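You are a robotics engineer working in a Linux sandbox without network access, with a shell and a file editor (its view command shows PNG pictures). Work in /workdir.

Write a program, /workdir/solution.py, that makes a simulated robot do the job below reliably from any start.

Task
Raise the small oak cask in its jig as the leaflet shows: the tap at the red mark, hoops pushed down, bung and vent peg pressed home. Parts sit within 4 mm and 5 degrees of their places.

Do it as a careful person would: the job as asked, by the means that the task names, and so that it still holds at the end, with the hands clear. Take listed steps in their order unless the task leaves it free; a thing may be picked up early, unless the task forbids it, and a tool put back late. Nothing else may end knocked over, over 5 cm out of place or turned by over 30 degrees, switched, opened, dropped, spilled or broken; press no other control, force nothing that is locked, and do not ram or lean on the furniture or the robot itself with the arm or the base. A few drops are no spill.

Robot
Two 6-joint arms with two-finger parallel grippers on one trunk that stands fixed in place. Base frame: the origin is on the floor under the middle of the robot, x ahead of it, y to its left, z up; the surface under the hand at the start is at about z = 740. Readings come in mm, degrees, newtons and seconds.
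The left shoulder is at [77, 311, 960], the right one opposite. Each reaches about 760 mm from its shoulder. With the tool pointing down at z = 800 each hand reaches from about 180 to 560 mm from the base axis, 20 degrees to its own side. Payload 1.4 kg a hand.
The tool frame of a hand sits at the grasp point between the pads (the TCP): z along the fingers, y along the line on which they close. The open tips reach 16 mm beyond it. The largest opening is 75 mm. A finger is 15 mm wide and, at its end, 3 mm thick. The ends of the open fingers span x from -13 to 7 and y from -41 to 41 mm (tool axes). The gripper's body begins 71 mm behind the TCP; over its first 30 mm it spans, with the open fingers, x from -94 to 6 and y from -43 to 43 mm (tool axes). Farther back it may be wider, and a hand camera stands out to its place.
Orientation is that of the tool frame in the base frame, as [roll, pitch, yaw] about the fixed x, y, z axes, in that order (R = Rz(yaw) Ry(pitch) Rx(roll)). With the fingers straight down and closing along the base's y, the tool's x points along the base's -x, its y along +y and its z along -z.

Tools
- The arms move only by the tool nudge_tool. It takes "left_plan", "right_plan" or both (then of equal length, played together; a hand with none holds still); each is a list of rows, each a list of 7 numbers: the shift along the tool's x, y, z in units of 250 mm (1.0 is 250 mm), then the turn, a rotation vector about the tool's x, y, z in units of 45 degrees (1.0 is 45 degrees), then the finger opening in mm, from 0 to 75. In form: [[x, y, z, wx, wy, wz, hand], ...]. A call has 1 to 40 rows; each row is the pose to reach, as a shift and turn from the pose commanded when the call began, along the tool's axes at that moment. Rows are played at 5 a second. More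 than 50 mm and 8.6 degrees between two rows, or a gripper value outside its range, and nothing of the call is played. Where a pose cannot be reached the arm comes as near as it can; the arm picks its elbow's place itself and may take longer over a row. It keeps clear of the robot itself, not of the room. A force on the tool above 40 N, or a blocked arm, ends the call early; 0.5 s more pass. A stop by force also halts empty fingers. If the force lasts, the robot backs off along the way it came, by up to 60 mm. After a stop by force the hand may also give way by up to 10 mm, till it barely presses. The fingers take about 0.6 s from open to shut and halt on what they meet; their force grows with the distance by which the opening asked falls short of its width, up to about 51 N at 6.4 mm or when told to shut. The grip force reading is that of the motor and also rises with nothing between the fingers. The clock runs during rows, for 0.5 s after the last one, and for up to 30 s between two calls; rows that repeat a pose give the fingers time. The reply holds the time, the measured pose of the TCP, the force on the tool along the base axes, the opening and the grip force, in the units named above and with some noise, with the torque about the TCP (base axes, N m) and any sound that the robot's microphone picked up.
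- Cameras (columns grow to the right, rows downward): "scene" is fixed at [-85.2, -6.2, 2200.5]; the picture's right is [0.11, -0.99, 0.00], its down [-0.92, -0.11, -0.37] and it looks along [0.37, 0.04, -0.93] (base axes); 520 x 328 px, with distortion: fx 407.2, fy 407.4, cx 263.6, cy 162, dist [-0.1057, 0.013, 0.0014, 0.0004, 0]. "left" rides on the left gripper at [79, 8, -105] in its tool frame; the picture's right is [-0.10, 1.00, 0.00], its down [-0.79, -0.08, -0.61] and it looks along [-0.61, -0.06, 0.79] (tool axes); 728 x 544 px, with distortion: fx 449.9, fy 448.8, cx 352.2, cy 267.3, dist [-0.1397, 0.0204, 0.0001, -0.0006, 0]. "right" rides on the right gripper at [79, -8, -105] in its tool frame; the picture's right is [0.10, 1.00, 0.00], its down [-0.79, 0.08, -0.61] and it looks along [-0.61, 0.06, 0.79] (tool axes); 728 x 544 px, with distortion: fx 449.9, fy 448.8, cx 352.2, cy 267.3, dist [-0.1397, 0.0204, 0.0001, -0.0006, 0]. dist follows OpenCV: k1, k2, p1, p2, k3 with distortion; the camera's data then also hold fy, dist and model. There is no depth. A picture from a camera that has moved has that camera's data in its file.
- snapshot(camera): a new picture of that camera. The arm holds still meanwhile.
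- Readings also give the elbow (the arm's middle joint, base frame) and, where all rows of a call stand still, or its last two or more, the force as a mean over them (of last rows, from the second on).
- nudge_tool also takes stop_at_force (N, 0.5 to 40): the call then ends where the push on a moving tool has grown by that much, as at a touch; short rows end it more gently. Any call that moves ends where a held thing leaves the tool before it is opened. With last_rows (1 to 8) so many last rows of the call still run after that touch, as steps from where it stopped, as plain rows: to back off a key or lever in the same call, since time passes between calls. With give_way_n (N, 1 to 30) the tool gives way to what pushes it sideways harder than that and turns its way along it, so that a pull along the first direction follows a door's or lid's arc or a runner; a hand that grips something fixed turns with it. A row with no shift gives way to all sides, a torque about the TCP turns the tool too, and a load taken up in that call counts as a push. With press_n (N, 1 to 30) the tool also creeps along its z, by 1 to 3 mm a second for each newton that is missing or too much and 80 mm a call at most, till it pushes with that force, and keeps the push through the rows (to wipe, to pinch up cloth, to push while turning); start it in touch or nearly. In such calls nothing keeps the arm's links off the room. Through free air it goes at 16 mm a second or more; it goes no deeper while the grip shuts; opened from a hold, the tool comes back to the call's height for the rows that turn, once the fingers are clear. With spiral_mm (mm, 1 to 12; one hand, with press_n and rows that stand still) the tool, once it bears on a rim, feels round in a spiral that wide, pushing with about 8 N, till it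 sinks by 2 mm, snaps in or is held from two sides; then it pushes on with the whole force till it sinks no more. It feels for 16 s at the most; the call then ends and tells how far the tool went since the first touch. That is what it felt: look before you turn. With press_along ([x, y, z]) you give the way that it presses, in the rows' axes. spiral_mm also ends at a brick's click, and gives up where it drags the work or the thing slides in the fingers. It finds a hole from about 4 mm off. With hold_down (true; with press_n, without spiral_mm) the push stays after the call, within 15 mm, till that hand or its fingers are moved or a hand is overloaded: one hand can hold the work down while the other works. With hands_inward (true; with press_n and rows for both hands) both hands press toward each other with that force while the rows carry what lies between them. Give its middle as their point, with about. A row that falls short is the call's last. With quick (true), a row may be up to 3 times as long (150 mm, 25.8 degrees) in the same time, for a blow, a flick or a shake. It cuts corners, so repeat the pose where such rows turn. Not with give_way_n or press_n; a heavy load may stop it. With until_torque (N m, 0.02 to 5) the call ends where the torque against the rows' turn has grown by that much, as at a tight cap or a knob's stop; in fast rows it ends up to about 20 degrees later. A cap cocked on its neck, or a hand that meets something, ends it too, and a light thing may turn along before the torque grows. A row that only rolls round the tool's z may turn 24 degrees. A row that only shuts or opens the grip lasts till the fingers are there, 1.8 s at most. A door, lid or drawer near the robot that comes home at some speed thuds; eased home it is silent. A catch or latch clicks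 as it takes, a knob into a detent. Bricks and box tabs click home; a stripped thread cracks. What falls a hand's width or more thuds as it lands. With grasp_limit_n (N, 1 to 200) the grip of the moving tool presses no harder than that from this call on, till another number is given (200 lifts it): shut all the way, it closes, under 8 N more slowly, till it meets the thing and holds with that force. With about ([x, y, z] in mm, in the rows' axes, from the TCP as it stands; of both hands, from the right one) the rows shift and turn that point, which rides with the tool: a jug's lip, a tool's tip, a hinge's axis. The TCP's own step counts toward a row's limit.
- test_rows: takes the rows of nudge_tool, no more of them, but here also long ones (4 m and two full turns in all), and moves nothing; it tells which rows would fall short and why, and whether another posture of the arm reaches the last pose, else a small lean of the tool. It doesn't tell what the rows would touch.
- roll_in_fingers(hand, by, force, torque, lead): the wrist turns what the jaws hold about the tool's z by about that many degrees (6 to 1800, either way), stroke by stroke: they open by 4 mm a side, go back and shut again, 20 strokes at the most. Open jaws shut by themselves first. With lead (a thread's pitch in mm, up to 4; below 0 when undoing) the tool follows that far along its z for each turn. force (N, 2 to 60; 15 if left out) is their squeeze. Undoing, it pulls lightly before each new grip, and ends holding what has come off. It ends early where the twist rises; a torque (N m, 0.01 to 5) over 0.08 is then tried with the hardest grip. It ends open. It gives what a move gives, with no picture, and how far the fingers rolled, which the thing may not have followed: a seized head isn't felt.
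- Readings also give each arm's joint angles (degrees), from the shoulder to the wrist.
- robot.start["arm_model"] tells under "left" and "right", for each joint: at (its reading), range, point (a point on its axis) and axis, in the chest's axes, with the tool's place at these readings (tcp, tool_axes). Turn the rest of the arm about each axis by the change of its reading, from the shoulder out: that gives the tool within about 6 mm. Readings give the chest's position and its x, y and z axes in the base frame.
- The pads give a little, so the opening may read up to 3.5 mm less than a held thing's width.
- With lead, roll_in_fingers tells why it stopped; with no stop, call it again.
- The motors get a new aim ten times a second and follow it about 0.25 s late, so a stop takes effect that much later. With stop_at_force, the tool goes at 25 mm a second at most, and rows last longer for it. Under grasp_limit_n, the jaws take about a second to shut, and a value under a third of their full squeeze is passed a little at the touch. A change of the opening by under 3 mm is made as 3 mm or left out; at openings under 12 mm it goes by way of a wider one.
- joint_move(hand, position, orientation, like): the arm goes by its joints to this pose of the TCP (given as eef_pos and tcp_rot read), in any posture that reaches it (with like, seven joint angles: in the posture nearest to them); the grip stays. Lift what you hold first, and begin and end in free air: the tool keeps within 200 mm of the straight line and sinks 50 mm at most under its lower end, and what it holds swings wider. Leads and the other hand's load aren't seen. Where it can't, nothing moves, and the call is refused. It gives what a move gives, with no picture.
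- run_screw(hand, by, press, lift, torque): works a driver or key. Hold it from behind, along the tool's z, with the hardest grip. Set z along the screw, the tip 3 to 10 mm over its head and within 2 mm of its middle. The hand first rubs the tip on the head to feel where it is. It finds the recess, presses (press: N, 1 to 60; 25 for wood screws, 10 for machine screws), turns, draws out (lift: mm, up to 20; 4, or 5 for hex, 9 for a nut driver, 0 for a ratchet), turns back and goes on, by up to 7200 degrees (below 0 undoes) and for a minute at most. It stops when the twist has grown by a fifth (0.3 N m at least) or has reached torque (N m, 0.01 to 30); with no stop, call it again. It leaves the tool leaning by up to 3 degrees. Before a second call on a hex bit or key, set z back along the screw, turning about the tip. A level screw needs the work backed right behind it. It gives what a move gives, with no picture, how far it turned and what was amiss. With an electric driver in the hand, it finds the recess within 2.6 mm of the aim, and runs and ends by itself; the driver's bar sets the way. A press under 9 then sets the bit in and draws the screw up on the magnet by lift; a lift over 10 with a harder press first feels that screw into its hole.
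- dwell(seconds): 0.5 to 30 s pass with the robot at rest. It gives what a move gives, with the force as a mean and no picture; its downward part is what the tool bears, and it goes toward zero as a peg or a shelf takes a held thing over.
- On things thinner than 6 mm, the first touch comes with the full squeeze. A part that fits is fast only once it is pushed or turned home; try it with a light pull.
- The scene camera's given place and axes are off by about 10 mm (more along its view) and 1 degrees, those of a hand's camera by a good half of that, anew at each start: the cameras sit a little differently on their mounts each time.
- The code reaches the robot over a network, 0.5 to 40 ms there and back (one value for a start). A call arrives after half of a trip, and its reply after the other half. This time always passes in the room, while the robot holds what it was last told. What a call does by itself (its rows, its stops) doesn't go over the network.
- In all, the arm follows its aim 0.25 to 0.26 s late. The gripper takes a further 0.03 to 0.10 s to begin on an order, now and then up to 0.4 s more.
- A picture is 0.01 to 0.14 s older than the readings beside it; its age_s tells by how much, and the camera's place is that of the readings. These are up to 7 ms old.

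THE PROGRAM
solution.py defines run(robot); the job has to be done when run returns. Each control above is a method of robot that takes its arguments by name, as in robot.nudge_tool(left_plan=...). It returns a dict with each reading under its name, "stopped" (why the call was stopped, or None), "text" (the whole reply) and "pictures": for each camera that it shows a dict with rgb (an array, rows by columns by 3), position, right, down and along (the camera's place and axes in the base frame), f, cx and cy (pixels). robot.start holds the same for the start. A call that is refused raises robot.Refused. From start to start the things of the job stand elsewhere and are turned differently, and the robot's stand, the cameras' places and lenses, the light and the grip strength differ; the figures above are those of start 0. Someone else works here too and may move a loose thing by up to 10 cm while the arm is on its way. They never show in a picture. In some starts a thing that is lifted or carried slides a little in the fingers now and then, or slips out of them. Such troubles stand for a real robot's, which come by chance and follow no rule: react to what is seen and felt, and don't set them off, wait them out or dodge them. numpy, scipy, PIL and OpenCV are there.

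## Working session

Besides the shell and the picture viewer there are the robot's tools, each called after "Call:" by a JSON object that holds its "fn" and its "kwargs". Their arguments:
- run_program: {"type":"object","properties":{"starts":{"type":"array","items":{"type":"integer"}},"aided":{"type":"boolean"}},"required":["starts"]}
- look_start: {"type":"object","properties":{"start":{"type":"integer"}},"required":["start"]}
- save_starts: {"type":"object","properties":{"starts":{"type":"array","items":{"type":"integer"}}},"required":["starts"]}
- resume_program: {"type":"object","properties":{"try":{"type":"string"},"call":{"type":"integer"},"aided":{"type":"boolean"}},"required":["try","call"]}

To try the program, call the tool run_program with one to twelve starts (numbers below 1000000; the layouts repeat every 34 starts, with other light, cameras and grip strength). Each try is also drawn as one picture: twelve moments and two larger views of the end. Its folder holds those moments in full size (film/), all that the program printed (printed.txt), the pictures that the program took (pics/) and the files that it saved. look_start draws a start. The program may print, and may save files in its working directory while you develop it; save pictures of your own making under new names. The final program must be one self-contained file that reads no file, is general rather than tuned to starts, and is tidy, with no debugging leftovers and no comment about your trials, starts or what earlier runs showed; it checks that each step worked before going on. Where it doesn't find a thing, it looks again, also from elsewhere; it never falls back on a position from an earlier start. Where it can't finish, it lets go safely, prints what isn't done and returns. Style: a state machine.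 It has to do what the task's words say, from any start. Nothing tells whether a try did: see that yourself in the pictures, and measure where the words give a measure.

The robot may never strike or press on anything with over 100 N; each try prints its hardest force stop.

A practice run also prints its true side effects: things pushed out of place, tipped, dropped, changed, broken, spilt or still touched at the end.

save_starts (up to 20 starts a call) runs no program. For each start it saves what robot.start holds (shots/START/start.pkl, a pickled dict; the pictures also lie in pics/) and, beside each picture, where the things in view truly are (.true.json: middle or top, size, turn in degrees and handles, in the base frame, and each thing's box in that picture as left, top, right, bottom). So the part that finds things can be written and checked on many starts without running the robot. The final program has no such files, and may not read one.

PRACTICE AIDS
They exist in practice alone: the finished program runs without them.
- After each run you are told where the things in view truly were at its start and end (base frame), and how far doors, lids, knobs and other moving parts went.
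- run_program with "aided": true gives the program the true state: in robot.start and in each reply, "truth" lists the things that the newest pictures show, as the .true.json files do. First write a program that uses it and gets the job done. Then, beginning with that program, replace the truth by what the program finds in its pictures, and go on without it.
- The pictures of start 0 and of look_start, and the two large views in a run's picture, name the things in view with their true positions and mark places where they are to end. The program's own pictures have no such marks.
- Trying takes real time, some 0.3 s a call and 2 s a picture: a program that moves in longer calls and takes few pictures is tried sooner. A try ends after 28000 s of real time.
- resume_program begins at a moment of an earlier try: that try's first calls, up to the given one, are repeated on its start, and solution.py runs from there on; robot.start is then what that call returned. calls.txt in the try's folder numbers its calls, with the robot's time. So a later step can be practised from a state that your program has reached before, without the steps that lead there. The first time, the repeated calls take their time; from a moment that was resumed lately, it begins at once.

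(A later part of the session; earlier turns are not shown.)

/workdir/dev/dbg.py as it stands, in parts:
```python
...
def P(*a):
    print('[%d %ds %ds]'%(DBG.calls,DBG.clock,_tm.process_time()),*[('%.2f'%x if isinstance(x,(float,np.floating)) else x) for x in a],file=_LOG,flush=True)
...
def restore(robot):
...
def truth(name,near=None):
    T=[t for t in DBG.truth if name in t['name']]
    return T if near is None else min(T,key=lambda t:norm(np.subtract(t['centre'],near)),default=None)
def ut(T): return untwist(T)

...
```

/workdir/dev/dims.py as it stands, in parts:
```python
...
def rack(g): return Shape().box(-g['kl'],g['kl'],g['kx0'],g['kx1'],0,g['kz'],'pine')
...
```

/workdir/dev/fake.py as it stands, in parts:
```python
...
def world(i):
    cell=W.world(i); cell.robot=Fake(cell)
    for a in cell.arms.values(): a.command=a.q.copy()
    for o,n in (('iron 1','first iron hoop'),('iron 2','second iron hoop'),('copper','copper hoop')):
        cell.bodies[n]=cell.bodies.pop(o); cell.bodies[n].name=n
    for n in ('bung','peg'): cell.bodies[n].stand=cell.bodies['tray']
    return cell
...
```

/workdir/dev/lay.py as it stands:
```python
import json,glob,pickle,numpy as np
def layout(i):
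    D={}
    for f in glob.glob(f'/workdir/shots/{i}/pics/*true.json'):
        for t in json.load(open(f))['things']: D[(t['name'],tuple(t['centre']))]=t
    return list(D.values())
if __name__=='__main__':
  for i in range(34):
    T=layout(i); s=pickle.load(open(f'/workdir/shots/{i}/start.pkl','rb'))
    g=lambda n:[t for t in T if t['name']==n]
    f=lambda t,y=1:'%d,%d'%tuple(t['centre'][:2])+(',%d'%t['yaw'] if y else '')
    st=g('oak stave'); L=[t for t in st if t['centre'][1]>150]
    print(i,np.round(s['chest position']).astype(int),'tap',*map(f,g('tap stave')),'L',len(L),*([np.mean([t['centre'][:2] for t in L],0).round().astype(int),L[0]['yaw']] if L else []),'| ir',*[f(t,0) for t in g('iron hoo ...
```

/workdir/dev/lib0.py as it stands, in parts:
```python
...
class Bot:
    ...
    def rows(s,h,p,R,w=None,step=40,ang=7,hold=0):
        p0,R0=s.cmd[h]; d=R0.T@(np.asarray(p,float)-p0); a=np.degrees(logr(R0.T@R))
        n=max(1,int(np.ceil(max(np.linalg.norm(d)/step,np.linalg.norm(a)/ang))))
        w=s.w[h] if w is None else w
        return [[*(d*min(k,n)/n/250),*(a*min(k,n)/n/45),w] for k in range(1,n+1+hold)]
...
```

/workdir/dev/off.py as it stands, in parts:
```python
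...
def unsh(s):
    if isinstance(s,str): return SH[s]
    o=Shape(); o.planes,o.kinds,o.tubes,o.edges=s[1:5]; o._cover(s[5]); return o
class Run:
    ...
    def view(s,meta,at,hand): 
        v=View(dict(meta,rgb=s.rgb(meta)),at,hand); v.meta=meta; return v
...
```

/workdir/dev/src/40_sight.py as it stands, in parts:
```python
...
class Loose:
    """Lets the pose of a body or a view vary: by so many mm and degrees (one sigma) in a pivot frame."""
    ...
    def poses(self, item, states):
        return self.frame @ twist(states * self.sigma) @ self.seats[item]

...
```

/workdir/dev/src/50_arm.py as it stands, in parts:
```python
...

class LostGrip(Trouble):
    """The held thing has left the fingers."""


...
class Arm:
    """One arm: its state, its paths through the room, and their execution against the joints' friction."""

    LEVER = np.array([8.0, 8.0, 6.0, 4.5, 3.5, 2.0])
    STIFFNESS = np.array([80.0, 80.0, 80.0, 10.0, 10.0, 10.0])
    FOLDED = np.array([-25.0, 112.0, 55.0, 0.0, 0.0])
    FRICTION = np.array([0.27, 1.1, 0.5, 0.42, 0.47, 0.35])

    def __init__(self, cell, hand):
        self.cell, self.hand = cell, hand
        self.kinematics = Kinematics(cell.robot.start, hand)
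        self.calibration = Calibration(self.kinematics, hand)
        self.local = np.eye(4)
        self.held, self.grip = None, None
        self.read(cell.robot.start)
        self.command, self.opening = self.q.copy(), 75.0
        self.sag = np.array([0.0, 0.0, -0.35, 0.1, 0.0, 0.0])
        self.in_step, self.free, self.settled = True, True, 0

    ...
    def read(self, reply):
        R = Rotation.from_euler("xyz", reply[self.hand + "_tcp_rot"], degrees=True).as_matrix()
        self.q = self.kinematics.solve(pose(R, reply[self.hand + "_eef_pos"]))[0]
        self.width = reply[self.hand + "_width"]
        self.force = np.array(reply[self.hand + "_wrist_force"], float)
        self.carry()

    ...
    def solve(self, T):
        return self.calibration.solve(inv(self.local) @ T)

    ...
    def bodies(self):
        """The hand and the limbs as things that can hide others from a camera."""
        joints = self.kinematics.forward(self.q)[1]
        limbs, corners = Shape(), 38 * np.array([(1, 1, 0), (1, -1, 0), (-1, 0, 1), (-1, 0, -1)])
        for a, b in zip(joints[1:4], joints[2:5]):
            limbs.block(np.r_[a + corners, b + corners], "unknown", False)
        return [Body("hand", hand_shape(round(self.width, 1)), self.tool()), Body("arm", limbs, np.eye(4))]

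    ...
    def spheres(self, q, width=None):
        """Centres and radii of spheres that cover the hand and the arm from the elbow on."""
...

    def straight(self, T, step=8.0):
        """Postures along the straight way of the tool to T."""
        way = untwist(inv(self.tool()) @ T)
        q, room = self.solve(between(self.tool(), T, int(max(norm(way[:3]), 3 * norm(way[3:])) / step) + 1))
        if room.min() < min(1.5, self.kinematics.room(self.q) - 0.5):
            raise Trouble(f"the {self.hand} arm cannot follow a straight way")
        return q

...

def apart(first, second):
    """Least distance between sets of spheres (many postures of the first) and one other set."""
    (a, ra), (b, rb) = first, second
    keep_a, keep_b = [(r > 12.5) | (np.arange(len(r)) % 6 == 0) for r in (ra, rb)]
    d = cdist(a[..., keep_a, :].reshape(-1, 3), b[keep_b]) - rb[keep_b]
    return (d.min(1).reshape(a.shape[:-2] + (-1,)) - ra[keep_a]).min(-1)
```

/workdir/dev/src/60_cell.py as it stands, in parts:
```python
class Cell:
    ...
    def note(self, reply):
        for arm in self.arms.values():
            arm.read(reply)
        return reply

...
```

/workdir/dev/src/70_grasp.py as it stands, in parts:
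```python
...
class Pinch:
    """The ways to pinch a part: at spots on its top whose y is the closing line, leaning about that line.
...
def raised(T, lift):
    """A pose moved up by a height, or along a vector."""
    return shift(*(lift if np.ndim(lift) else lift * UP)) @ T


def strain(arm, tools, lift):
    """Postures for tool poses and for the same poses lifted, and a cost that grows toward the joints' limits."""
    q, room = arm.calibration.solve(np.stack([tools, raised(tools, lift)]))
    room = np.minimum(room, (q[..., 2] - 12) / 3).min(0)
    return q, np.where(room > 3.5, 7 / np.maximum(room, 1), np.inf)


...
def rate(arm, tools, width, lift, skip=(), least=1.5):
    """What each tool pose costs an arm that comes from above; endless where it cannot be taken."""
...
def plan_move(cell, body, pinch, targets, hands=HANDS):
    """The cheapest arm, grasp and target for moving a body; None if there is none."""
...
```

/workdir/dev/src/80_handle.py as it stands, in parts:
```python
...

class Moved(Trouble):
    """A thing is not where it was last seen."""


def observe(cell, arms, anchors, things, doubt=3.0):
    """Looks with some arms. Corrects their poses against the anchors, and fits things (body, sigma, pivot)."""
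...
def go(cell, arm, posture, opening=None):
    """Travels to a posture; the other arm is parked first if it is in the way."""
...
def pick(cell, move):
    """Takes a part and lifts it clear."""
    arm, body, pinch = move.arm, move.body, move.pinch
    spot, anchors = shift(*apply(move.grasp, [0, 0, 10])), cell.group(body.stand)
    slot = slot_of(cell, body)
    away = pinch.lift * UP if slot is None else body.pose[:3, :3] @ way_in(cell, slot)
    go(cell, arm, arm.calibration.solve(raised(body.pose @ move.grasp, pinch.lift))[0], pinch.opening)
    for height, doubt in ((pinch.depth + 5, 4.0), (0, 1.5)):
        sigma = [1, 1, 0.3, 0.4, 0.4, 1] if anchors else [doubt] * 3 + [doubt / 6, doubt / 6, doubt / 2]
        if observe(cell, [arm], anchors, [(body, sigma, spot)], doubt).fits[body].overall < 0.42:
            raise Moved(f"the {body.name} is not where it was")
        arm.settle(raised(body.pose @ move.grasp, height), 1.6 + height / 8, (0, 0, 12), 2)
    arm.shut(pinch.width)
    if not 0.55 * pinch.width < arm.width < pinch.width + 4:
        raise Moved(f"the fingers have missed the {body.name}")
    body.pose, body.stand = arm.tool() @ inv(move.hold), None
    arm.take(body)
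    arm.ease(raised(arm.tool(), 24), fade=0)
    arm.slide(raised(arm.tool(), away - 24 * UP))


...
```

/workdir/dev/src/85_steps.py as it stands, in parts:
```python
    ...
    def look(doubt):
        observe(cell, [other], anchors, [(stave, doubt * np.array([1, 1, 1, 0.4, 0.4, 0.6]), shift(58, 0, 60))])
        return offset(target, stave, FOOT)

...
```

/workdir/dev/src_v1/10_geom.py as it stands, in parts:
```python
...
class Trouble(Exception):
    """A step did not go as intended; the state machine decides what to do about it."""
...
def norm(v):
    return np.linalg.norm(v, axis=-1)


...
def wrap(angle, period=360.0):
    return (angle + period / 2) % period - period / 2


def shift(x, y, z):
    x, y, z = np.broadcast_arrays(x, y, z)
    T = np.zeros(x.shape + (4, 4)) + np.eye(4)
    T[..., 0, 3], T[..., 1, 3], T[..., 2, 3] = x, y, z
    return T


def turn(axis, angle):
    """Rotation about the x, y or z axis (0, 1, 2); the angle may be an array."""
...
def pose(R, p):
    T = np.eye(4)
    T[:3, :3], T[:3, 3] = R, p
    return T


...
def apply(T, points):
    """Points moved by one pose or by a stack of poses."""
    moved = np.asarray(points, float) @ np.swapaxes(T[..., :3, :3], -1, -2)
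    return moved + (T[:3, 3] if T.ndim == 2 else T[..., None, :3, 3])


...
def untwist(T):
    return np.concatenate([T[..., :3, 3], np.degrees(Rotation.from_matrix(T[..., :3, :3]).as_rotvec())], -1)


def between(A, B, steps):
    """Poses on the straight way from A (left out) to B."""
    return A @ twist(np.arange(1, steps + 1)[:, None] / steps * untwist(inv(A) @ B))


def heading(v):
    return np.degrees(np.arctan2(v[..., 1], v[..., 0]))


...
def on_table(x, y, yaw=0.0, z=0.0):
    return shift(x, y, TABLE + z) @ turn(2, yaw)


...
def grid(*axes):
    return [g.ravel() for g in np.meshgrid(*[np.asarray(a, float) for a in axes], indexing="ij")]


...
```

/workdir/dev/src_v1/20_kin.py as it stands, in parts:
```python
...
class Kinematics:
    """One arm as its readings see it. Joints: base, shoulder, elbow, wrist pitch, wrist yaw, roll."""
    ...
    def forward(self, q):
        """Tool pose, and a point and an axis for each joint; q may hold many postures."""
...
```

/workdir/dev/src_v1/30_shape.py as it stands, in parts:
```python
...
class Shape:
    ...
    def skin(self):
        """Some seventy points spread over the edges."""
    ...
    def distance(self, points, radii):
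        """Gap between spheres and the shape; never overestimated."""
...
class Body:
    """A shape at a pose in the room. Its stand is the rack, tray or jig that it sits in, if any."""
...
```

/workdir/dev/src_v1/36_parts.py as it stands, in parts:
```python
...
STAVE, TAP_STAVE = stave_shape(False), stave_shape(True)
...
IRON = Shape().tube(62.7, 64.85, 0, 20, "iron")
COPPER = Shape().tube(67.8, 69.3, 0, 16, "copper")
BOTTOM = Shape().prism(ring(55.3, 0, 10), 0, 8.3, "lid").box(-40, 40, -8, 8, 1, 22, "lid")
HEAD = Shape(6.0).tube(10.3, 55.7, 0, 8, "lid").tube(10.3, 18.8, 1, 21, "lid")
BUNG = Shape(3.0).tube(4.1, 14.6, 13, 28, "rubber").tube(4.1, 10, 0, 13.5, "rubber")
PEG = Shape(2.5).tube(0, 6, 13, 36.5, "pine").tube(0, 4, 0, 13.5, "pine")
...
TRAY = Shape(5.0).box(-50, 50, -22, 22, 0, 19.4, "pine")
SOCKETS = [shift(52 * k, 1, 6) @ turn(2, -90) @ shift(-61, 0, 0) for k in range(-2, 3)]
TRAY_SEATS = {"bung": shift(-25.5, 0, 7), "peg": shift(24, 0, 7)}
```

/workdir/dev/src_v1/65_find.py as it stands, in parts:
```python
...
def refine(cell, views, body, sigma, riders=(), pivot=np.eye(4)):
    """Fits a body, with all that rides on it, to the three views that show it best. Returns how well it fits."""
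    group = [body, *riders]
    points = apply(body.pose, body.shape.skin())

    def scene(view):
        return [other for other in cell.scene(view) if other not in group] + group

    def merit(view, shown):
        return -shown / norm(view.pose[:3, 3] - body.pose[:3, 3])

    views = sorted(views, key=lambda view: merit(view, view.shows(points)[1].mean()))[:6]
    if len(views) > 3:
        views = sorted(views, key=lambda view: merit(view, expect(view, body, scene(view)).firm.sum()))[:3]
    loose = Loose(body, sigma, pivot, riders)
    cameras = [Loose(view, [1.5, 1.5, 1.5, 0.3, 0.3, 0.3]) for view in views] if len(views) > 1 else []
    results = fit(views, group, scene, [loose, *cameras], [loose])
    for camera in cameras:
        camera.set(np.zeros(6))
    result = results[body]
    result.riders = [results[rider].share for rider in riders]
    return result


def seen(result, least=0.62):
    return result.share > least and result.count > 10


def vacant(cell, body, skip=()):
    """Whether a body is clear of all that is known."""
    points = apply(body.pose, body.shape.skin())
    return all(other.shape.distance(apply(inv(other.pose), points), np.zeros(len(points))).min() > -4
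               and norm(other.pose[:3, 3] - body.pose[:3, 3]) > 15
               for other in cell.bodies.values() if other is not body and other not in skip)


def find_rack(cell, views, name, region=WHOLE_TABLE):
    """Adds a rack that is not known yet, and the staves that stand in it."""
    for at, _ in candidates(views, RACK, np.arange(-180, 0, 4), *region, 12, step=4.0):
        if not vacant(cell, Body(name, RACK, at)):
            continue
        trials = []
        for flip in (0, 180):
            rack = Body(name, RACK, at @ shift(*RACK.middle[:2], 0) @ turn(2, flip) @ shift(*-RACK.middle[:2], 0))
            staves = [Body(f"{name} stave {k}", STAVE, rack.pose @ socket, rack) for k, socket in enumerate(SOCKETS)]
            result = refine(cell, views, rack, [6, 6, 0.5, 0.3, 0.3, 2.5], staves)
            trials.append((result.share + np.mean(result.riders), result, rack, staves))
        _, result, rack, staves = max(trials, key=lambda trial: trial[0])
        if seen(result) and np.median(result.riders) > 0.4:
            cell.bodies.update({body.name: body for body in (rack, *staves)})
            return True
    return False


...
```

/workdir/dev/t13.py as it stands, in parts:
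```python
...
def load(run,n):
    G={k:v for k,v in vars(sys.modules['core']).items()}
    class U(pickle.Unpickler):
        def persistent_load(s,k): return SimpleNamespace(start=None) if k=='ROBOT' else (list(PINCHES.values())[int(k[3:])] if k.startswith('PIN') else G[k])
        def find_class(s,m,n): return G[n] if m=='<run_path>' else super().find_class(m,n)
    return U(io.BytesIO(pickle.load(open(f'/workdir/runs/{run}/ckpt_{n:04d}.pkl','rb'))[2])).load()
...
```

```bash
cd /workdir/dev; cat > t14.py <<'E'
from off import *
np.set_printoptions(precision=2,suppress=True,linewidth=200)
st=pickle.load(open('/workdir/shots/0/start.pkl','rb')); K={h:Kinematics(st,h) for h in HANDS}
KS=np.array([80,80,80,10,10,10.])
def tq(h,q,p):
    T,j,a=K[h].forward(q); return np.degrees(np.cross(a,apply(T,p)-j)@UP/1000/KS)
for name in ['019_start5','019_start14','019_start0','019_start9','017_start0','017_start2','017_start5']:
  r=Run(name)
  for h in HANDS:
    E=[e for e in r.log if e[0]=='sag' and e[1]==h]
    if len(E)<8: continue
    Y=np.array([e[3] for e in E]); X=[]
    for e in E:
        cols=[tq(h,e[2],[-40,0,-120]),tq(h,e[2],[0,0,0])]
        for n,sh in (('stave',STAVE),('hoop',IRON),('bottom',BOTTOM)):
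            cols.append(tq(h,e[2],apply(e[5],sh.middle)) if e[4] and n in e[4] else np.zeros(6))
        X.append(np.c_[np.array(cols).T,np.eye(6)*0.05])
    X=np.array(X); s=np.array([0.07,0.25,0.15,0.15,0.15,0.1])
    A=(X/s[:,None]).reshape(-1,X.shape[-1]); b=(Y/s).ravel(); w=np.linalg.solve(A.T@A+np.eye(A.shape[1])*0.3,A.T@b); R=Y-X@w
    same=[i for i in range(1,len(E)) if np.abs(E[i][2]-E[i-1][2]).max()<8 and E[i][4]==E[i-1][4]]
    print(name,h,len(E),'w',w[:5],'mean',Y.mean(0),'\n    sd',Y.std(0),'res',R.std(0),'succ',np.std([Y[i]-Y[i-1] for i in same],0)/1.41)
E
python t14.py; grep -h "offset first iron\|offset bottom\|LAID" /workdir/runs/019_*/log.txt /workdir/runs/017_*/log.txt | cut -c1-120
```

```text
019_start5 left 53 w [0.27 0.04 0.33 1.15 0.54] mean [-0.02 -0.34 -0.11 -0.11  0.03  0.06] 
    sd [0.09 0.23 0.37 0.29 0.21 0.15] res [0.09 0.22 0.36 0.24 0.1  0.15] succ [0.07 0.2  0.34 0.26 0.08 0.14]
019_start5 right 15 w [ 0.57 -0.31  0.47  0.    0.  ] mean [ 0.02 -0.21 -0.17 -0.2   0.08  0.09] 
    sd [0.07 0.21 0.37 0.28 0.15 0.13] res [0.07 0.17 0.37 0.24 0.13 0.13] succ [0.05 0.12 0.37 0.27 0.05 0.06]
019_start14 left 22 w [ 0.82 -0.28  0.96  1.42  0.17] mean [ 0.03 -0.09 -0.48  0.41  0.33 -0.14] 
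    sd [0.06 0.17 0.2  0.6  0.3  0.41] res [0.06 0.13 0.16 0.56 0.26 0.4 ] succ [0.05 0.11 0.12 0.16 0.06 0.12]
019_start0 left 12 w [0.38 0.05 0.   1.09 0.  ] mean [ 0.06 -0.22 -0.23 -0.2  -0.16 -0.  ] 
    sd [0.07 0.26 0.24 0.26 0.19 0.15] res [0.07 0.19 0.23 0.14 0.11 0.15] succ [0.08 0.21 0.18 0.13 0.12 0.17]
019_start9 left 11 w [ 0.22 -0.1   0.    1.2   0.  ] mean [-0.02 -0.39 -0.24 -0.24 -0.16 -0.08] 
    sd [0.08 0.2  0.28 0.34 0.17 0.1 ] res [0.08 0.2  0.26 0.2  0.11 0.1 ] succ [0.08 0.19 0.27 0.19 0.11 0.13]
[89 205s 17s]   offset first iron hoop [-0.5 -0.3 -0.1] [ 0.   0.  -0.3]
[89 205s 17s] LAID first iron hoop True
[133 304s 25s]   offset first iron hoop [-0.5 -0.2 -0.2] [-0.1 -0.1  0. ]
[133 304s 25s] LAID first iron hoop True
[164 362s 26s]   offset bottom [ 0.2 -0.   0.1] [0.  0.2 0.3]
[164 362s 26s] LAID bottom True
[89 202s 16s]   offset first iron hoop [-0.5 -0.5 -0.2] [ 0.  -0.1 -0.3]
[89 202s 16s] LAID first iron hoop True
[120 261s 18s]   offset bottom [-0.5 -0.3  0.1] [-0.1 -0.1 -0. ]
[120 261s 18s] LAID bottom True
[89 212s 18s]   offset first iron hoop [ 0.4 -0.6 -0.2] [-0.1 -0.1  0.1]
[89 212s 18s] LAID first iron hoop True
[89 196s 17s]   offset first iron hoop [ 0.3 -0.1 -0.1] [ 0.  -0.   0.2]
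[89 196s 17s] LAID first iron hoop True
[120 252s 19s]   offset bottom [-0.3 -0.2  0.2] [-0.1 -0.1 -0.2]
[120 252s 19s] LAID bottom True
[89 204s 17s]   offset first iron hoop [-2.8  0.8  7.1] [-0.6  5.5 -0.4]
[89 204s 17s] LAID first iron hoop False
[89 193s 17s]   offset first iron hoop [-0.1 -0.6 -0.4] [-0.  -0.1 -0.2]
[89 193s 17s] LAID first iron hoop True
[121 251s 19s]   offset bottom [-0.  -0.1  0. ] [-0.2  0.   0.5]
[121 251s 19s] LAID bottom True
```

```bash
cd /workdir/dev; grep "fit#" ../runs/019_start5/log.txt | grep -E "^\[(136|212|247|366|413) " | cut -c1-150
```

```text
[136 307s 22s]  fit#68 observe ['136_right'] jig 0.98/0.87/114 first iron hoop 0.83/0.80/47 bottom 0.94/0.74/31 [ 0.4  1.5 -2.3  0.   0.2  0.1]
[136 307s 22s]  fit#69 observe ['136_right'] jig 0.98/0.87/113 first iron hoop 0.86/0.80/45 bottom 0.93/0.78/31 first rack stave 0 0.95/0.45/71 [ 1.2 
[212 478s 34s]  fit#100 observe ['212_left'] jig 0.82/0.69/12 first iron hoop 0.73/0.64/31 bottom 0.91/0.88/39 [ 0.8 -0.  -0.9  0.2  0.  -0.2]
[212 478s 34s]  fit#101 observe ['212_left'] jig 0.79/0.69/12 first iron hoop 0.75/0.64/33 bottom 0.91/0.87/39 first rack stave 3 0.97/0.77/66 [ 2.   
[247 554s 40s]  fit#114 observe ['247_left'] jig 0.94/0.83/50 first iron hoop 0.74/0.61/44 bottom 0.91/0.84/35 [ 0.4 -1.  -1.5 -0.1 -0.  -0.1]
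[247 554s 40s]  fit#115 observe ['247_left'] jig 0.94/0.83/50 first iron hoop 0.72/0.63/43 bottom 0.92/0.84/36 first rack stave 3 0.93/0.60/87 [ 2.1 -
[366 827s 61s]  fit#164 observe ['366_right'] jig 0.93/0.81/97 bottom 0.47/0.64/2 [ 1.7 -1.3 -1.4 -0.   0.2 -0.4]
[366 827s 61s]  fit#165 observe ['366_right'] jig 0.94/0.82/98 first iron hoop 0.63/0.00/4 bottom 0.50/0.72/3 first rack stave 1 0.86/0.74/68 [ 3.1 -2
[413 920s 69s]  fit#186 observe ['413_right'] jig 0.93/0.83/103 [ 1.6 -1.4 -1.4 -0.   0.2 -0.3]
[413 920s 70s]  fit#187 observe ['413_right'] jig 0.93/0.83/103 second rack stave 1 0.81/0.56/40 [ 0.3  0.6 -4.6 -0.6  0.4  0.7] [-0. -0.  0.  0.  0. 
```

```bash
cd /workdir/dev; cat > t15.py <<'E'
from fake import *
c=world(0); k=c.arms['left'].kinematics; print(k.base,k.offset,k.links,k.wrist)
P0=Pinch(shift([-25,-12,0,12,25],0,22),16,11.5,10,30); PT=Pinch(shift([-20,0,20],0,22),16,11.5,29,30,np.arange(-65,66,5))
for i in range(34):
    cell=world(i); B=cell.bodies; J=B['jig'].pose; B['first iron hoop'].pose=J@shift(0,0,15); out=[]
    b=B['bottom']; p0=b.pose.copy(); TG=J@shift(0,0,29)@turn(2,[90,-90]); arm=cell.arms['left']
    d=p0[:2,3]-arm.kinematics.base[:2]; rel=wrap(heading(p0[:,0])-heading(d),180)
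    ok=[]
    for a in range(-90,90,10):
        b.pose=on_table(*p0[:2,3],heading(d)+a); m=plan_move(cell,b,P0,TG,['left']) 
        if m: ok.append(a)
    b.pose=p0; cost=rate(arm,p0@PT.poses,PT.opening,30)+PT.costs; j=cost.argmin()
    print(i,J[:2,3].round(),p0[:2,3].round(),'dist',norm(d).round(),'rel',rel.round(),'ok',(min(ok),max(ok)) if ok else None,'turn',cost[j].round(1),np.degrees(np.arccos(-PT.poses[j][2,2])).round(),untwist(PT.poses[j]@inv(PT.holds[j]))[5].round(),flush=True)
E
python t15.py
```

```text
[ 60.  299.9 959.9] 19.9972498109115 [263.95 252.17  73.99] [ -44.02   -0.02 -166.31]
0 [506.  95.] [641.  84.] dist 620.0 rel -63.0 ok (-50, 50) turn 3.9 45.0 20.0
1 [484.  92.] [657.  61.] dist 643.0 rel -49.0 ok (-40, 20) turn 3.8 45.0 20.0
2 [534.  90.] [705. 111.] dist 672.0 rel -72.0 ok (-30, 10) turn 6.2 50.0 45.0
3 [485.  85.] [654.  70.] dist 637.0 rel -65.0 ok (-50, 30) turn 4.4 45.0 30.0
4 [527. 135.] [711.  91.] dist 684.0 rel -68.0 ok None turn inf 20.0 -65.0
5 [479.  65.] [655. 110.] dist 624.0 rel -73.0 ok (-50, 40) turn 4.6 45.0 35.0
6 [540.  88.] [687.  49.] dist 675.0 rel -68.0 ok (0, 0) turn inf 20.0 -65.0
7 [460.  95.] [639.  74.] dist 622.0 rel -84.0 ok None turn 5.1 50.0 35.0
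8 [593.  77.] [742.  24.] dist 736.0 rel -67.0 ok None turn inf 20.0 -65.0
9 [508.  82.] [640.  76.] dist 622.0 rel -50.0 ok (-50, 30) turn 3.4 40.0 20.0
10 [473. 126.] [637.  83.] dist 617.0 rel -65.0 ok (-40, 40) turn 3.9 45.0 25.0
11 [484.  68.] [653.  78.] dist 633.0 rel -73.0 ok (-50, 30) turn 4.8 50.0 35.0
12 [485.  85.] [634.  43.] dist 629.0 rel -64.0 ok (-50, 40) turn 4.1 45.0 25.0
13 [480.  84.] [638.  22.] dist 642.0 rel -69.0 ok (-40, 40) turn 4.9 45.0 35.0
14 [523.  59.] [646.  72.] dist 629.0 rel -70.0 ok (-50, 30) turn 5.2 40.0 50.0
15 [544.  56.] [687.  94.] dist 660.0 rel -58.0 ok (-40, 20) turn 4.6 50.0 25.0
16 [488. 124.] [649.  58.] dist 637.0 rel -67.0 ok None turn 4.5 45.0 35.0
17 [536. 158.] [695. 138.] dist 655.0 rel -84.0 ok (-40, 20) turn 7.1 45.0 60.0
18 [546.  65.] [701.  63.] dist 683.0 rel -71.0 ok (-30, -20) turn inf 20.0 -65.0
19 [484.  98.] [656. 133.] dist 619.0 rel -80.0 ok (-50, 40) turn 4.9 50.0 35.0
20 [533.  66.] [691.  66.] dist 673.0 rel -80.0 ok (-30, 10) turn 7.0 50.0 55.0
21 [550. 167.] [704.  79.] dist 681.0 rel -81.0 ok (20, 30) turn inf 20.0 -65.0
22 [473.  74.] [640. 120.] dist 607.0 rel -82.0 ok (-50, 40) turn 4.6 45.0 35.0
23 [536.  92.] [686.  88.] dist 661.0 rel -57.0 ok (-40, 20) turn 4.6 50.0 25.0
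24 [463.  96.] [655.  82.] dist 634.0 rel -75.0 ok (-40, 30) turn 4.9 50.0 35.0
25 [512.  72.] [657.  30.] dist 655.0 rel -69.0 ok (-30, 20) turn 5.5 45.0 45.0
26 [478. 106.] [635. 125.] dist 601.0 rel -78.0 ok (-60, 50) turn 4.3 45.0 30.0
27 [544. 125.] [694.  46.] dist 683.0 rel -73.0 ok None turn inf 20.0 -65.0
28 [503. 119.] [644. 140.] dist 606.0 rel -73.0 ok (-50, 40) turn 4.1 40.0 30.0
29 [500.  86.] [635.  77.] dist 617.0 rel -63.0 ok (-50, 40) turn 3.8 40.0 25.0
30 [509. 133.] [645. 100.] dist 618.0 rel -67.0 ok (-50, 50) turn 4.1 45.0 25.0
31 [503.  88.] [636.  59.] dist 624.0 rel -59.0 ok (-50, 30) turn 3.8 45.0 20.0
32 [479.  83.] [649.  46.] dist 642.0 rel -81.0 ok (-40, 20) turn 5.6 50.0 40.0
33 [497. 113.] [638.  59.] dist 626.0 rel -51.0 ok (-40, 50) turn 3.5 40.0 20.0
```

```bash
cd /workdir/dev; cat > t15.py <<'E'
from fake import *
P0=Pinch(shift([-25,0,25],0,22),16,11.5,10,30)
for i in (4,6,7,8,16,18,21,27):
    cell=world(i); B=cell.bodies; J=B['jig'].pose; B['first iron hoop'].pose=J@shift(0,0,15); out=[]
    b=B['bottom']; p0=b.pose.copy(); TG=J@shift(0,0,29)@turn(2,[90,-90]); arm=cell.arms['left']
    d=p0[:2,3]-arm.kinematics.base[:2]
    b.pose=on_table(*p0[:2,3],heading(d)); tools=b.pose@P0.poses; q,c=strain(arm,tools,30); print('layout',i,np.isfinite(rate(arm,tools,36,30)).sum())
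    for j in np.flatnonzero(np.isfinite(c)):
        if P0.poses[j][0,3]>-20: continue
        p,r=arm.spheres(q[0,j],36); o=[]
        for bb in [*B.values(),*cell.fences]:
            g=bb.shape.distance(apply(inv(bb.pose),p),r)
            if g.min()<3 and bb is not b: o.append('%s %.0f #%d'%(bb.name,g.min(),g.argmin()))
        g=p[:,2]-r-TABLE
        if g.min()<3: o.append('table %.0f #%d'%(g.min(),g.argmin()))
        if np.degrees(np.arccos(-P0.poses[j][2,2]))<56: print('  lean',np.degrees(np.arccos(-P0.poses[j][2,2])).round(),q[0,j].round(),o,'tg',np.isfinite(rate(arm,TG@P0.holds[j],24,30,[b],0.3)), np.isfinite(strain(arm,TG@P0.holds[j],30)[1]))
E
python t15.py
```

```text
layout 4 0
  lean 45.0 [-18.  72.  35.  27.  -0.  -0.] ['jig -10 #114'] tg [False  True] [False  True]
  lean 50.0 [-18.  68.  47.  15.  -0.  -0.] ['jig -22 #114'] tg [False  True] [False  True]
  lean 55.0 [-18.  66.  55.   4.  -0.  -0.] ['jig -34 #114', 'table -7 #114'] tg [False  True] [False  True]
layout 6 1
  lean 40.0 [-22.  75.  26.  39.   0.   0.] ['jig 2 #114'] tg [False  True] [False  True]
  lean 45.0 [-22.  69.  41.  25.   0.   0.] ['jig -10 #114'] tg [False  True] [False  True]
  lean 50.0 [-22.  66.  51.  13.   0.   0.] ['jig -22 #114'] tg [False  True] [False  True]
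  lean 55.0 [-22.  64.  59.   1.   0.   0.] ['jig -34 #114', 'table -7 #114'] tg [False  True] [False  True]
layout 7 3
  lean 30.0 [-21.  69.  35.  46.  -0.  -0.] [] tg [False False] [False  True]
  lean 35.0 [-21.  63.  49.  33.  -0.  -0.] [] tg [False False] [False  True]
  lean 40.0 [-21.  59.  59.  22.  -0.  -0.] ['jig 2 #114', 'first iron hoop 0 #114'] tg [False False] [False  True]
  lean 45.0 [-21.  56.  67.  11.  -0.  -0.] ['jig -10 #114', 'first iron hoop -8 #114'] tg [False False] [False  True]
  lean 50.0 [-21.  55.  74.   1.  -0.  -0.] ['jig -22 #114', 'first iron hoop -10 #114'] tg [False False] [False  True]
  lean 55.0 [-21.  54.  80. -10.  -0.  -0.] ['jig -34 #114', 'first iron hoop -10 #114', 'table -7 #114'] tg [False False] [False  True]
layout 8 0
layout 16 3
  lean 35.0 [-22.  67.  40.  38.   0.   0.] [] tg [False False] [False  True]
  lean 40.0 [-22.  63.  51.  26.   0.   0.] ['jig 2 #114'] tg [False False] [False  True]
  lean 45.0 [-22.  59.  61.  14.   0.   0.] ['jig -10 #114'] tg [False False] [False  True]
  lean 50.0 [-22.  58.  68.   4.   0.   0.] ['jig -22 #114'] tg [False False] [False  True]
  lean 55.0 [-22.  57.  75.  -7.   0.   0.] ['jig -34 #114', 'table -7 #114'] tg [False False] [False  True]
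layout 18 0
  lean 45.0 [-20.  72.  36.  27.  -0.  -0.] ['jig -10 #114', 'first iron hoop -15 #114'] tg [False  True] [False  True]
  lean 50.0 [-20.  68.  47.  15.  -0.  -0.] ['jig -22 #114', 'first iron hoop -22 #114'] tg [False  True] [False  True]
  lean 55.0 [-20.  66.  55.   3.  -0.  -0.] ['jig -23 #114', 'first iron hoop -22 #114', 'table -7 #114'] tg [False  True] [False  True]
layout 21 0
  lean 45.0 [-19.  71.  37.  26.   0.   0.] ['jig -10 #114'] tg [False  True] [False  True]
  lean 50.0 [-19.  67.  48.  14.   0.   0.] ['jig -22 #114', 'first iron hoop 2 #114'] tg [False  True] [False  True]
  lean 55.0 [-19.  65.  57.   3.   0.   0.] ['jig -34 #114', 'first iron hoop 2 #114', 'table -7 #114'] tg [False  True] [False  True]
layout 27 0
  lean 45.0 [-22.  72.  36.  27.  -0.  -0.] ['jig -10 #114'] tg [False  True] [False  True]
  lean 50.0 [-22.  68.  47.  15.  -0.  -0.] ['jig -22 #114'] tg [False  True] [False  True]
  lean 55.0 [-22.  65.  56.   3.  -0.  -0.] ['jig -34 #114', 'table -7 #114'] tg [False  True] [False  True]
```

```bash
cd /workdir/dev; cat > t15.py <<'E'
from off import *
r=Run('019_start14')
for k,f in enumerate(r.fits):
    if f['by']=='refine' and 'rack' in f['B'][f['bodies'][0]][0]:
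        b=f['B'][f['bodies'][0]]; print(k,b[0],untwist(b[2]).round(0),untwist(b[3]).round(1),[round(x['share'],2) for x in f['res']],f['res'][0]['count'],[v[0]['id'] for v in f['views']])
E
python t15.py; grep -i "holder\|stave" ../runs/019_start14/printed.txt | head -5; python - <<'E'
import sys; sys.path.insert(0,'/workdir/dev')
from lay import layout
for t in layout(14): print(t['name'],t['centre'],t['yaw'])
E
```

```text
32 first rack [ 394. -160.  740.    0.    0.  -76.] [ 394.4 -159.9  739.4    1.2   -1.7  -75.9] [np.float64(0.79), np.float64(0.79), np.float64(0.91), np.float64(0.95), np.float64(0.94), np.float64(0.85)] 108 ['043_right', '014_left', '000_right']
33 first rack [ 404. -158.  740.    0.    0.  104.] [ 399.3 -158.4  739.9   -1.7   -1.   105.1] [np.float64(0.61), np.float64(0.4), np.float64(0.43), np.float64(0.75), np.float64(0.64), np.float64(0.51)] 130 ['014_left', '043_right', '000_right']
34 second rack [ 398. -180.  740.    0.    0.  -76.] [ 395.5 -159.7  738.9    0.4   -1.   -76. ] [np.float64(0.94), np.float64(0.49), np.float64(0.52), np.float64(0.84), np.float64(0.84), np.float64(0.59)] 117 ['043_right', '000_right', '052_right']
35 second rack [ 408. -178.  740.    0.    0.  104.] [ 404.9 -160.   739.4   -1.    -0.3  104.7] [np.float64(0.8), np.float64(0.18), np.float64(0.31), np.float64(0.18), np.float64(0.38), np.float64(0.28)] 81 ['043_right', '000_right', '052_right']
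tap stave [350.0, -60.0, 821.0] -76.0
oak stave [376.0, -107.0, 821.0] -76.0
oak stave [389.0, -157.0, 821.0] -76.0
oak stave [402.0, -208.0, 821.0] -76.0
oak stave [415.0, -258.0, 821.0] -76.0
oak stave [399.0, 483.0, 821.0] -67.0
oak stave [419.0, 435.0, 821.0] -67.0
oak stave [441.0, 387.0, 821.0] -67.0
oak stave [460.0, 339.0, 821.0] -67.0
oak stave [480.0, 291.0, 821.0] -67.0
iron hoop [635.0, 286.0, 750.0] -78.0
iron hoop [690.0, 451.0, 750.0] -89.0
copper hoop [575.0, -271.0, 748.0] -80.0
cask bottom [646.0, 72.0, 751.0] -91.0
cask head [592.0, -75.0, 750.0] -64.0
rubber bung [355.0, -424.0, 761.0] -90.0
```

```bash
cd /workdir/dev; cat > t15.py <<'E'
from off import *
import copy
for name in ('019_start0','019_start5','019_start9','017_start2','019_start14'):
  r=Run(name)
  for k,f in enumerate(r.fits):
    if f['by']=='refine' and 'rack' in f['B'][f['bodies'][0]][0] and np.median([x['share'] for x in f['res']])>0.7:
        B=[Body(n,unsh(x),p1) for n,x,p0,p1 in f['B']]; V=[r.view(m,at,h) for (m,_,h,sc),at in zip(f['views'],f['after'])]
        S={v:[B[i] for i in x[3]] for v,x in zip(V,f['views'])}; G=[B[i] for i in f['bodies']]; rack=G[0]
        flat=on_table(*rack.pose[:2,3],heading(rack.pose[:,0])); rack.pose=flat
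        L=[Loose(rack,[3,3,0.5,0.1,0.1,1.5])]+[Loose(s,[2,2,2,1.5,1.5,1.5],shift(58,0,10)) for s in G[1:]]+[Loose(v,[1.5]*3+[0.3]*3) for v in V]
        res=fit(V,G,lambda v:S[v],L)
        print(name,rack.name,'%.2f'%res[rack].share,' | '.join(str(untwist(shift(-58,0,0)@inv(rack.pose@sk)@s.pose@shift(58,0,0)).round(1)) for sk,s in zip(SOCKETS,G[1:])))
E
python t15.py
```

```text
019_start0 first rack 0.99 [-0.8  0.1 -2.3  0.3  1.  -0.6] | [-0.1  1.  -2.1  0.7  0.7 -0.1] | [ 0.2  0.5 -2.   0.6  0.5 -0.4] | [ 1.7 -0.5 -0.9  0.2 -0.1 -0.3] | [ 1.6 -0.6  0.6  0.3  0.2  2.1]
019_start0 second rack 1.00 [ 0.   2.1  0.9  0.1  1.1 -0.2] | [ 0.5  1.3  0.8 -0.4  1.  -0. ] | [ 0.2  1.1  0.1 -0.4 -0.  -0.4] | [-0.3  0.4 -0.6 -0.4  1.1  1.4] | [-0.7 -0.2 -1.7 -0.7  0.9  1. ]
019_start5 first rack 0.98 [-1.5 -2.5 -1.6 -1.2  1.8 -0.3] | [ 0.7  1.3  0.1  0.6  0.7 -0.5] | [ 0.9  0.9  1.1  0.5  0.9 -1.4] | [-0.1 -0.3 -0.3  0.1  1.2 -0.6] | [ 2.  -3.4  3.1 -0.8  0.8 -0.4]
019_start5 second rack 1.00 [-1.1  1.1 -0.3 -0.1  1.5  0.2] | [-0.2  1.4  0.7 -0.4  1.4 -0.1] | [ 0.5  1.3  0.8 -0.2 -0.  -0.6] | [-0.2  0.7 -0.3 -0.3  1.   0.2] | [-0.3  0.1 -0.8 -0.4  1.1  1.2]
019_start9 first rack 0.99 [0.3 0.5 0.8 0.1 0.8 0.1] | [ 0.4  0.1  0.9 -0.   0.9 -0.4] | [ 0.8 -0.6  0.9 -0.3 -0.1  0.3] | [ 0.  -1.  -0.5 -0.5  0.9 -0.1] | [ 0.1 -0.7 -0.1 -0.4  0.8  0.3]
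019_start9 first rack 0.97 [-5.6 -3.5  2.2 -0.2  0.1  0.7] | [-4.8 -4.6  1.5 -0.4  0.  -1.8] | [-4.7 -3.   0.6 -0.3  1.3 -0.6] | [-4.3  2.6  2.6  1.6 -0.4 -2.8] | [-3.1  0.7  5.  -0.1 -1.9  5.9]
019_start9 second rack 0.99 [-1.1 -0.6 -0.1 -0.2  1.7 -1.2] | [-0.2  0.1  0.1  0.3  1.1 -0.5] | [-1.   0.3 -0.8  0.3  1.1 -4.8] | [-1.3 -0.5 -2.2 -0.2  0.6 -2.9] | [-1.4  0.1 -1.2 -0.1  0.5 -0.4]
017_start2 first rack 0.99 [-1.8 -1.7 -1.3 -0.7  1.9 -1.2] | [-0.7  0.3 -1.   0.3  1.1 -0.1] | [ 0.5  0.1  1.3  0.2  1.  -0.6] | [ 0.6 -0.7  1.4 -0.1  0.9  0.5] | [ 0.4 -1.7  2.1  0.1  1.7 -1.2]
017_start2 second rack 0.99 [ 0.5 -0.4  1.1 -0.3  0.9 -0.4] | [ 0.7 -1.8  0.6 -0.7  0.8 -0.4] | [-0.   0.1  0.1  0.3  0.5  0.7] | [ 0.  -2.4 -0.7 -0.6  1.1  0.6] | [-0.1 -1.4 -0.4 -0.7  0.9  0.1]
019_start14 first rack 0.68 [ 2.9  3.5 -0.5  2.1  0.5 -1.2] | [ 0.3  0.2  0.8  0.6  1.9 -2.4] | [ 0.7 -0.2  1.4  0.6  1.9 -0.7] | [ 0.7 -1.5  1.9  0.2  1.9  0.1] | [ 1.7 -3.9  3.2 -0.3  1.5 -2.6]
019_start14 second rack 0.99 [ 0.8  1.3 -4.4  2.4 -0.4  0.1] | [-2.7 -0.4 -2.1  1.3  1.4 -1.1] | [-1.6 -1.2 -2.3  0.6  0.8 -0.2] | [-2.1 -0.6 -1.2  0.4  1.2 -0.2] | [-2.4 -3.2  0.1 -0.6  1.5 -0.7]
```

```bash
cd /workdir/dev; python - <<'E'
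import re
def sub(f,a,b,n=1):
    s=open('src/'+f).read(); assert s.count(a)>=1,(f,a); open('src/'+f,'w').write(s.replace(a,b) if n==0 else s.replace(a,b,n))
sub('36_parts.py','SOCKETS = [shift(52 * k, 1, 6) @ turn(2, -90) @ shift(-61, 0, 0) for k in range(-2, 3)]','SOCKETS = [shift(52 * k, 1, 6) @ turn(2, -90) @ turn(1, 1.0) @ shift(-61, 0, 0) for k in range(-2, 3)]')
s=open('src/36_parts.py').read()
s=s.rstrip('\n')+'\nWEIGHTS = {STAVE: 0.45, TAP_STAVE: 0.6, IRON: 1.2, COPPER: 0.85, BOTTOM: 0.55, HEAD: 0.55, BUNG: 0.1, PEG: 0.0}\n'
open('src/36_parts.py','w').write(s)
sub('65_find.py','''    points = apply(body.pose, body.shape.skin())
    return all(other''','''    points = apply(body.pose, 0.8 * body.shape.skin() * [1, 1, 0.5] + body.shape.middle * [0.2, 0.2, 0.5])
    return all(other''')
sub('65_find.py','[6, 6, 0.5, 0.3, 0.3, 2.5], staves)','[6, 6, 0.3, 0.08, 0.08, 2.5], staves)')
sub('65_find.py','if seen(result) and np.median(result.riders) > 0.4:','if seen(result) and np.median(result.riders) > 0.4 and vacant(cell, rack):')
# arm
s=open('src/50_arm.py').read()
a=s.index('    def straight(self'); b=s.index('def apart(')
s=s[:a]+'''    def straight(self, stations, step=8.0):
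        """Postures along the straight ways of the tool through one pose or several."""
        poses = [self.tool()]
        for T in np.reshape(stations, (-1, 4, 4)):
            way = untwist(inv(poses[-1]) @ T)
            poses += list(between(poses[-1], T, int(max(norm(way[:3]), 3 * norm(way[3:])) / step) + 1))
        q, room = self.solve(np.array(poses[1:]))
        if room.min() < min(1.5, self.kinematics.room(self.q) - 0.5):
            raise Trouble(f"the {self.hand} arm cannot follow a straight way")
        return q

    def slide(self, T, step=8.0):
        self.play(self.straight(T, step))

    # execution

    def send(self, commands, opening=None, **options):
        """Plays commanded postures as rows."""
        if opening is not None:
            self.opening = float(np.clip(opening, 0, 75))
        limits = self.kinematics.limits + [0.3, -0.3]
        queue, last = [], self.command
        for q in np.clip(commands, limits[:, 0], limits[:, 1]):
            way = untwist(inv(self.kinematics.tool(last)) @ self.kinematics.tool(q))
            count = int(max(norm(way[:3]) / 44, norm(way[3:]) / 7.5)) + 1
            queue += list(last + (q - last) * np.arange(1, count + 1)[:, None] / count)
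            last = q
        for first in range(0, len(queue), 40):
            part = np.array(queue[first:first + 40])
            ways = untwist(inv(self.kinematics.tool(self.command)) @ self.kinematics.tool(part)) / np.repeat([250, 45], 3)
            self.command = part[-1]
            self.nudge(np.c_[ways, np.full(len(part), self.opening)].tolist(), **options)

    def nudge(self, rows, **options):
        stopped = self.cell.note(self.cell.robot.nudge_tool(**{self.hand + "_plan": rows}, **options))["stopped"]
        if stopped:
            self.command, self.in_step = self.q.copy(), False
        if self.held and (self.width < 1.0 or "left the tool" in (stopped or "")):
            body, self.held = self.held, None
            raise Lost(body, f"the {body.name} has slipped out of the fingers")
        if stopped:
            raise Trouble(f"the {self.hand} arm was stopped: {stopped}")

    def deflection(self, force, point, q):
        """How far the joints' commands must lead for a point (tool frame) to push with a force (N)."""
        tool, joints, axes = self.kinematics.forward(q)
        return np.degrees(np.cross(axes, apply(tool, [point]) - joints) @ force / 1000 / self.STIFFNESS)

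    def lead(self, q):
        """How far the commands must lie beyond postures for the arm to rest there with its load."""
        if not self.held:
            return self.sag
        return self.sag + self.deflection(WEIGHTS[self.held.shape] * UP, apply(self.grip, self.held.shape.middle), q)

    def play(self, postures):
        """Moves through postures, leading each joint by as much as its friction holds it back."""
        change = np.diff(np.r_[[self.q], postures], axis=0)
        aims = postures + self.lead(postures)
        commands = aims + 0.85 * self.FRICTION * np.clip(change / 0.1, -1, 1)
        self.free, self.settled = True, 0
        self.send([*commands, commands[-1], aims[-1]])

    def ease(self, stations, step=4.0, force=None, point=(0, 0, 0), fade=8, tremor=1.8):
        """Goes straight through poses with a tremor that frees the joints of their friction and then dies away.

        With a force (N), a point given in the tool frame then comes to push on what it has met.
        """
        postures = self.straight(stations, step)
        aims = postures + self.lead(postures)
        if not self.free:
            aims += np.linspace(1, 0, len(aims) + 1)[1:, None] * (self.command - self.lead(self.q) - self.q)
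        if force is not None:
            ramp = np.linspace(0, 1, 3 + int(norm(force) / 2))[1:, None]
            aims = np.r_[aims, aims[-1] + ramp * self.deflection(force, point, postures[-1])]
        aims = np.r_[aims, np.tile(aims[-1], (fade + 1, 1))]
        sizes = np.r_[np.full(len(aims) - fade - 1, tremor), np.linspace(tremor, 0.6, fade), 0]
        self.free = force is None
        self.send(aims + (sizes * (-1) ** np.arange(len(sizes)))[:, None] * self.FRICTION * [1, 1, -1, 1, 1, 1])

    def settle(self, T, within=1.0, point=(0, 0, 0), tries=3):
        """Eases to T through free air until a point given in the tool frame is where T has it."""
        for _ in range(tries):
            self.ease(T)
            if self.in_step:
                self.sag = self.sag + np.clip(self.command - self.q - self.lead(self.q), -0.8, 0.8) / min(self.settled + 2, 3)
                self.settled += 1
            else:
                self.command, self.in_step = self.q + self.lead(self.q), True
            error = apply(self.tool(), point) - apply(T, point)
            if norm(error * [1, 1, 0.7]) < within:
                break
        return error

    def set_opening(self, opening):
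        self.send([self.command] * 2, opening)

    def shut(self, width):
        """Closes the fingers in small steps on a thing of about that width."""
        steps = np.arange(max(width - 3, 12.2), self.opening - 3, 4.5)[::-1]
        self.opening = 0.0
        self.nudge([[0.0] * 6 + [float(opening)] for opening in (*steps, 0, 0)])


'''+s[b:]
s=s.replace('''class LostGrip(Trouble):
    """The held thing has left the fingers."""
''','''class Lost(Trouble):
    """A thing is not where it was thought to be: it has been moved, or it has left the fingers."""

    def __init__(self, body, message):
        super().__init__(message)
        self.body = body
''').replace('FRICTION = np.array([0.27, 1.1, 0.5, 0.42, 0.47, 0.35])','FRICTION = np.array([0.27, 1.1, 0.62, 0.45, 0.47, 0.35])').replace('self.sag = np.array([0.0, 0.0, -0.35, 0.1, 0.0, 0.0])','self.sag = np.array([0.0, -0.15, -0.15, 0.0, 0.0, 0.0])')
open('src/50_arm.py','w').write(s)
sub('80_handle.py','''class Moved(Trouble):
    """A thing is not where it was last seen."""


''','')
sub('80_handle.py','raise Moved(f"the {body.name} is not','raise Lost(body, f"the {body.name} is not')
sub('80_handle.py','raise Moved(f"the fingers','raise Lost(body, f"the fingers')
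E
cat > exp7.py <<'E'
def fingertips(arm,points,skip=(),leans=np.arange(0,61,10)):
    az,lean,roll=grid(heading(points[0]-arm.kinematics.base)+np.arange(-60,61,15),leans,np.arange(-90,91,30))
    R=turn(2,az)@DOWN@turn(1,-lean)@turn(2,roll)
    corners=apply(R,[(x,y,15.8) for x in (-3.9,6.3) for y in (-1.6,1.6)]); w=np.exp(-corners[...,2]+corners[...,2].min(1,keepdims=True)); tip=(corners*w[...,None]).sum(1)/w.sum(1)[:,None]
    tools=shift(*points.T)[:,None]@shift(*-tip.T)@R
    cost=sum(rate(arm,t,0,25,skip) for t in tools)/len(tools)+(lean/35)**2
    k=cost.argmin(); P('tips',az[k],lean[k],roll[k],cost[k]); return tools[:,k],R[k,:3,:3].T@tip[k]
@guarded
def run(robot):
    cell=restore(robot); b=cell.bodies['bottom']; arm=cell.arms['left']
    for force,length in ((2.0,30),(4.0,30)):
        side=np.sign(apply(inv(b.pose),arm.kinematics.base)[1]); p=apply(b.pose,[0,32*side,8.3]); pts=np.array([p,p+[0,length,0]])
        tools,tip=fingertips(arm,pts,[b])
        go(cell,arm,arm.calibration.solve(raised(tools[0],25))[0],50); P('T0',truth('bottom'))
        observe(cell,[arm],[],[(b,[4,4,4,.7,.7,2],np.eye(4))]); P('seen',ut(b.pose)); d=apply(b.pose,[0,32*side,8.3])-p; tools=shift(*d)@tools
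        arm.set_opening(0); arm.settle(raised(tools[0],6),2,tip)
        arm.ease(raised(tools[0],-2),2.0,-force*UP,tip,fade=2); P('down',apply(arm.tool(),tip)-apply(tools[0],tip),arm.force); cell.look(arm)
        way=arm.straight(shift(-3,length+8,0)@arm.tool(),2.0); arm.send(way-arm.q+arm.command+1.2*arm.FRICTION*((-1)**np.arange(len(way)))[:,None]*[1,1,-1,1,1,1]); P('end',apply(arm.tool(),tip)-apply(tools[0],tip),arm.force); cell.look(arm); P('T1',truth('bottom'))
        arm.ease(raised(arm.tool(),25),fade=0); arm.set_opening(50)
        observe(cell,[arm],[],[(b,[15,15,2,.7,.7,10],np.eye(4))]); P('seen',ut(b.pose)); P('T2',truth('bottom'))
E
python build.py dbg.py exp7.py; ls ../runs/019_start9
```

```text
1916 lines
calls.txt
ckpt_0061.pkl
ckpt_0090.pkl
film
film.png
fits.pkl
log.txt
pics
printed.txt
solution.py
```

Call:
{"fn": "resume_program", "kwargs": {"try": "019_start9", "call": 90, "aided": true}}

```text
start 9: the program ran to its end; ended at 268 s after 32 calls; force stops 0; side effects: none; picture: runs/021_start9/film.png
truly, at the start (base frame, mm): tap stave middle [472.0, -117.0, 821.0], turned -102.0 degrees; oak stave middle [475.0, -170.0, 821.0], turned -102.0 degrees; oak stave middle [464.0, -221.0, 821.0], turned -102.0 degrees; oak stave middle [454.0, -272.0, 821.0], turned -102.0 degrees; oak stave middle [443.0, -323.0, 821.0], turned -102.0 degrees; oak stave middle [438.0, 466.0, 821.0], turned -95.0 degrees; oak stave middle [433.0, 414.0, 821.0], turned -95.0 degrees; oak stave middle [430.0, 362.0, 821.0], turned -95.0 degrees; oak stave middle [425.0, 310.0, 821.0], turned -95.0 degrees; oak stave middle [420.0, 259.0, 821.0], turned -95.0 degrees; iron hoop middle [616.0, 297.0, 750.0], turned -118.0 degrees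; iron hoop middle [633.0, 496.0, 750.0], turned -56.0 degrees; copper hoop middle [716.0, -269.0, 748.0], turned -99.0 degrees; cask bottom middle [640.0, 76.0, 751.0], turned -71.0 degrees; cask head middle [638.0, -88.0, 750.0], turned -77.0 degrees; rubber bung middle [569.0, -423.0, 761.0], turned -86.0 degrees
truly, at the end (base frame, mm): tap stave middle [472.0, -117.0, 821.0], turned -102.0 degrees; oak stave middle [475.0, -170.0, 821.0], turned -102.0 degrees; oak stave middle [464.0, -221.0, 821.0], turned -102.0 degrees; oak stave middle [454.0, -272.0, 821.0], turned -102.0 degrees; oak stave middle [443.0, -323.0, 821.0], turned -102.0 degrees; oak stave middle [438.0, 466.0, 821.0], turned -95.0 degrees; oak stave middle [433.0, 414.0, 821.0], turned -95.0 degrees; oak stave middle [430.0, 362.0, 821.0], turned -95.0 degrees; oak stave middle [425.0, 310.0, 821.0], turned -95.0 degrees; oak stave middle [420.0, 259.0, 821.0], turned -95.0 degrees; iron hoop middle [490.0, 90.0, 765.0], turned -152.0 degrees; iron hoop middle [633.0, 496.0, 750.0], turned -56.0 degrees; copper hoop middle [716.0, -269.0, 748.0], turned -99.0 degrees; cask bottom middle [638.0, 88.0, 751.0], turned -75.0 degrees; cask head middle [638.0, -88.0, 750.0], turned -77.0 degrees; rubber bung middle [569.0, -423.0, 761.0], turned -86.0 degrees
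```

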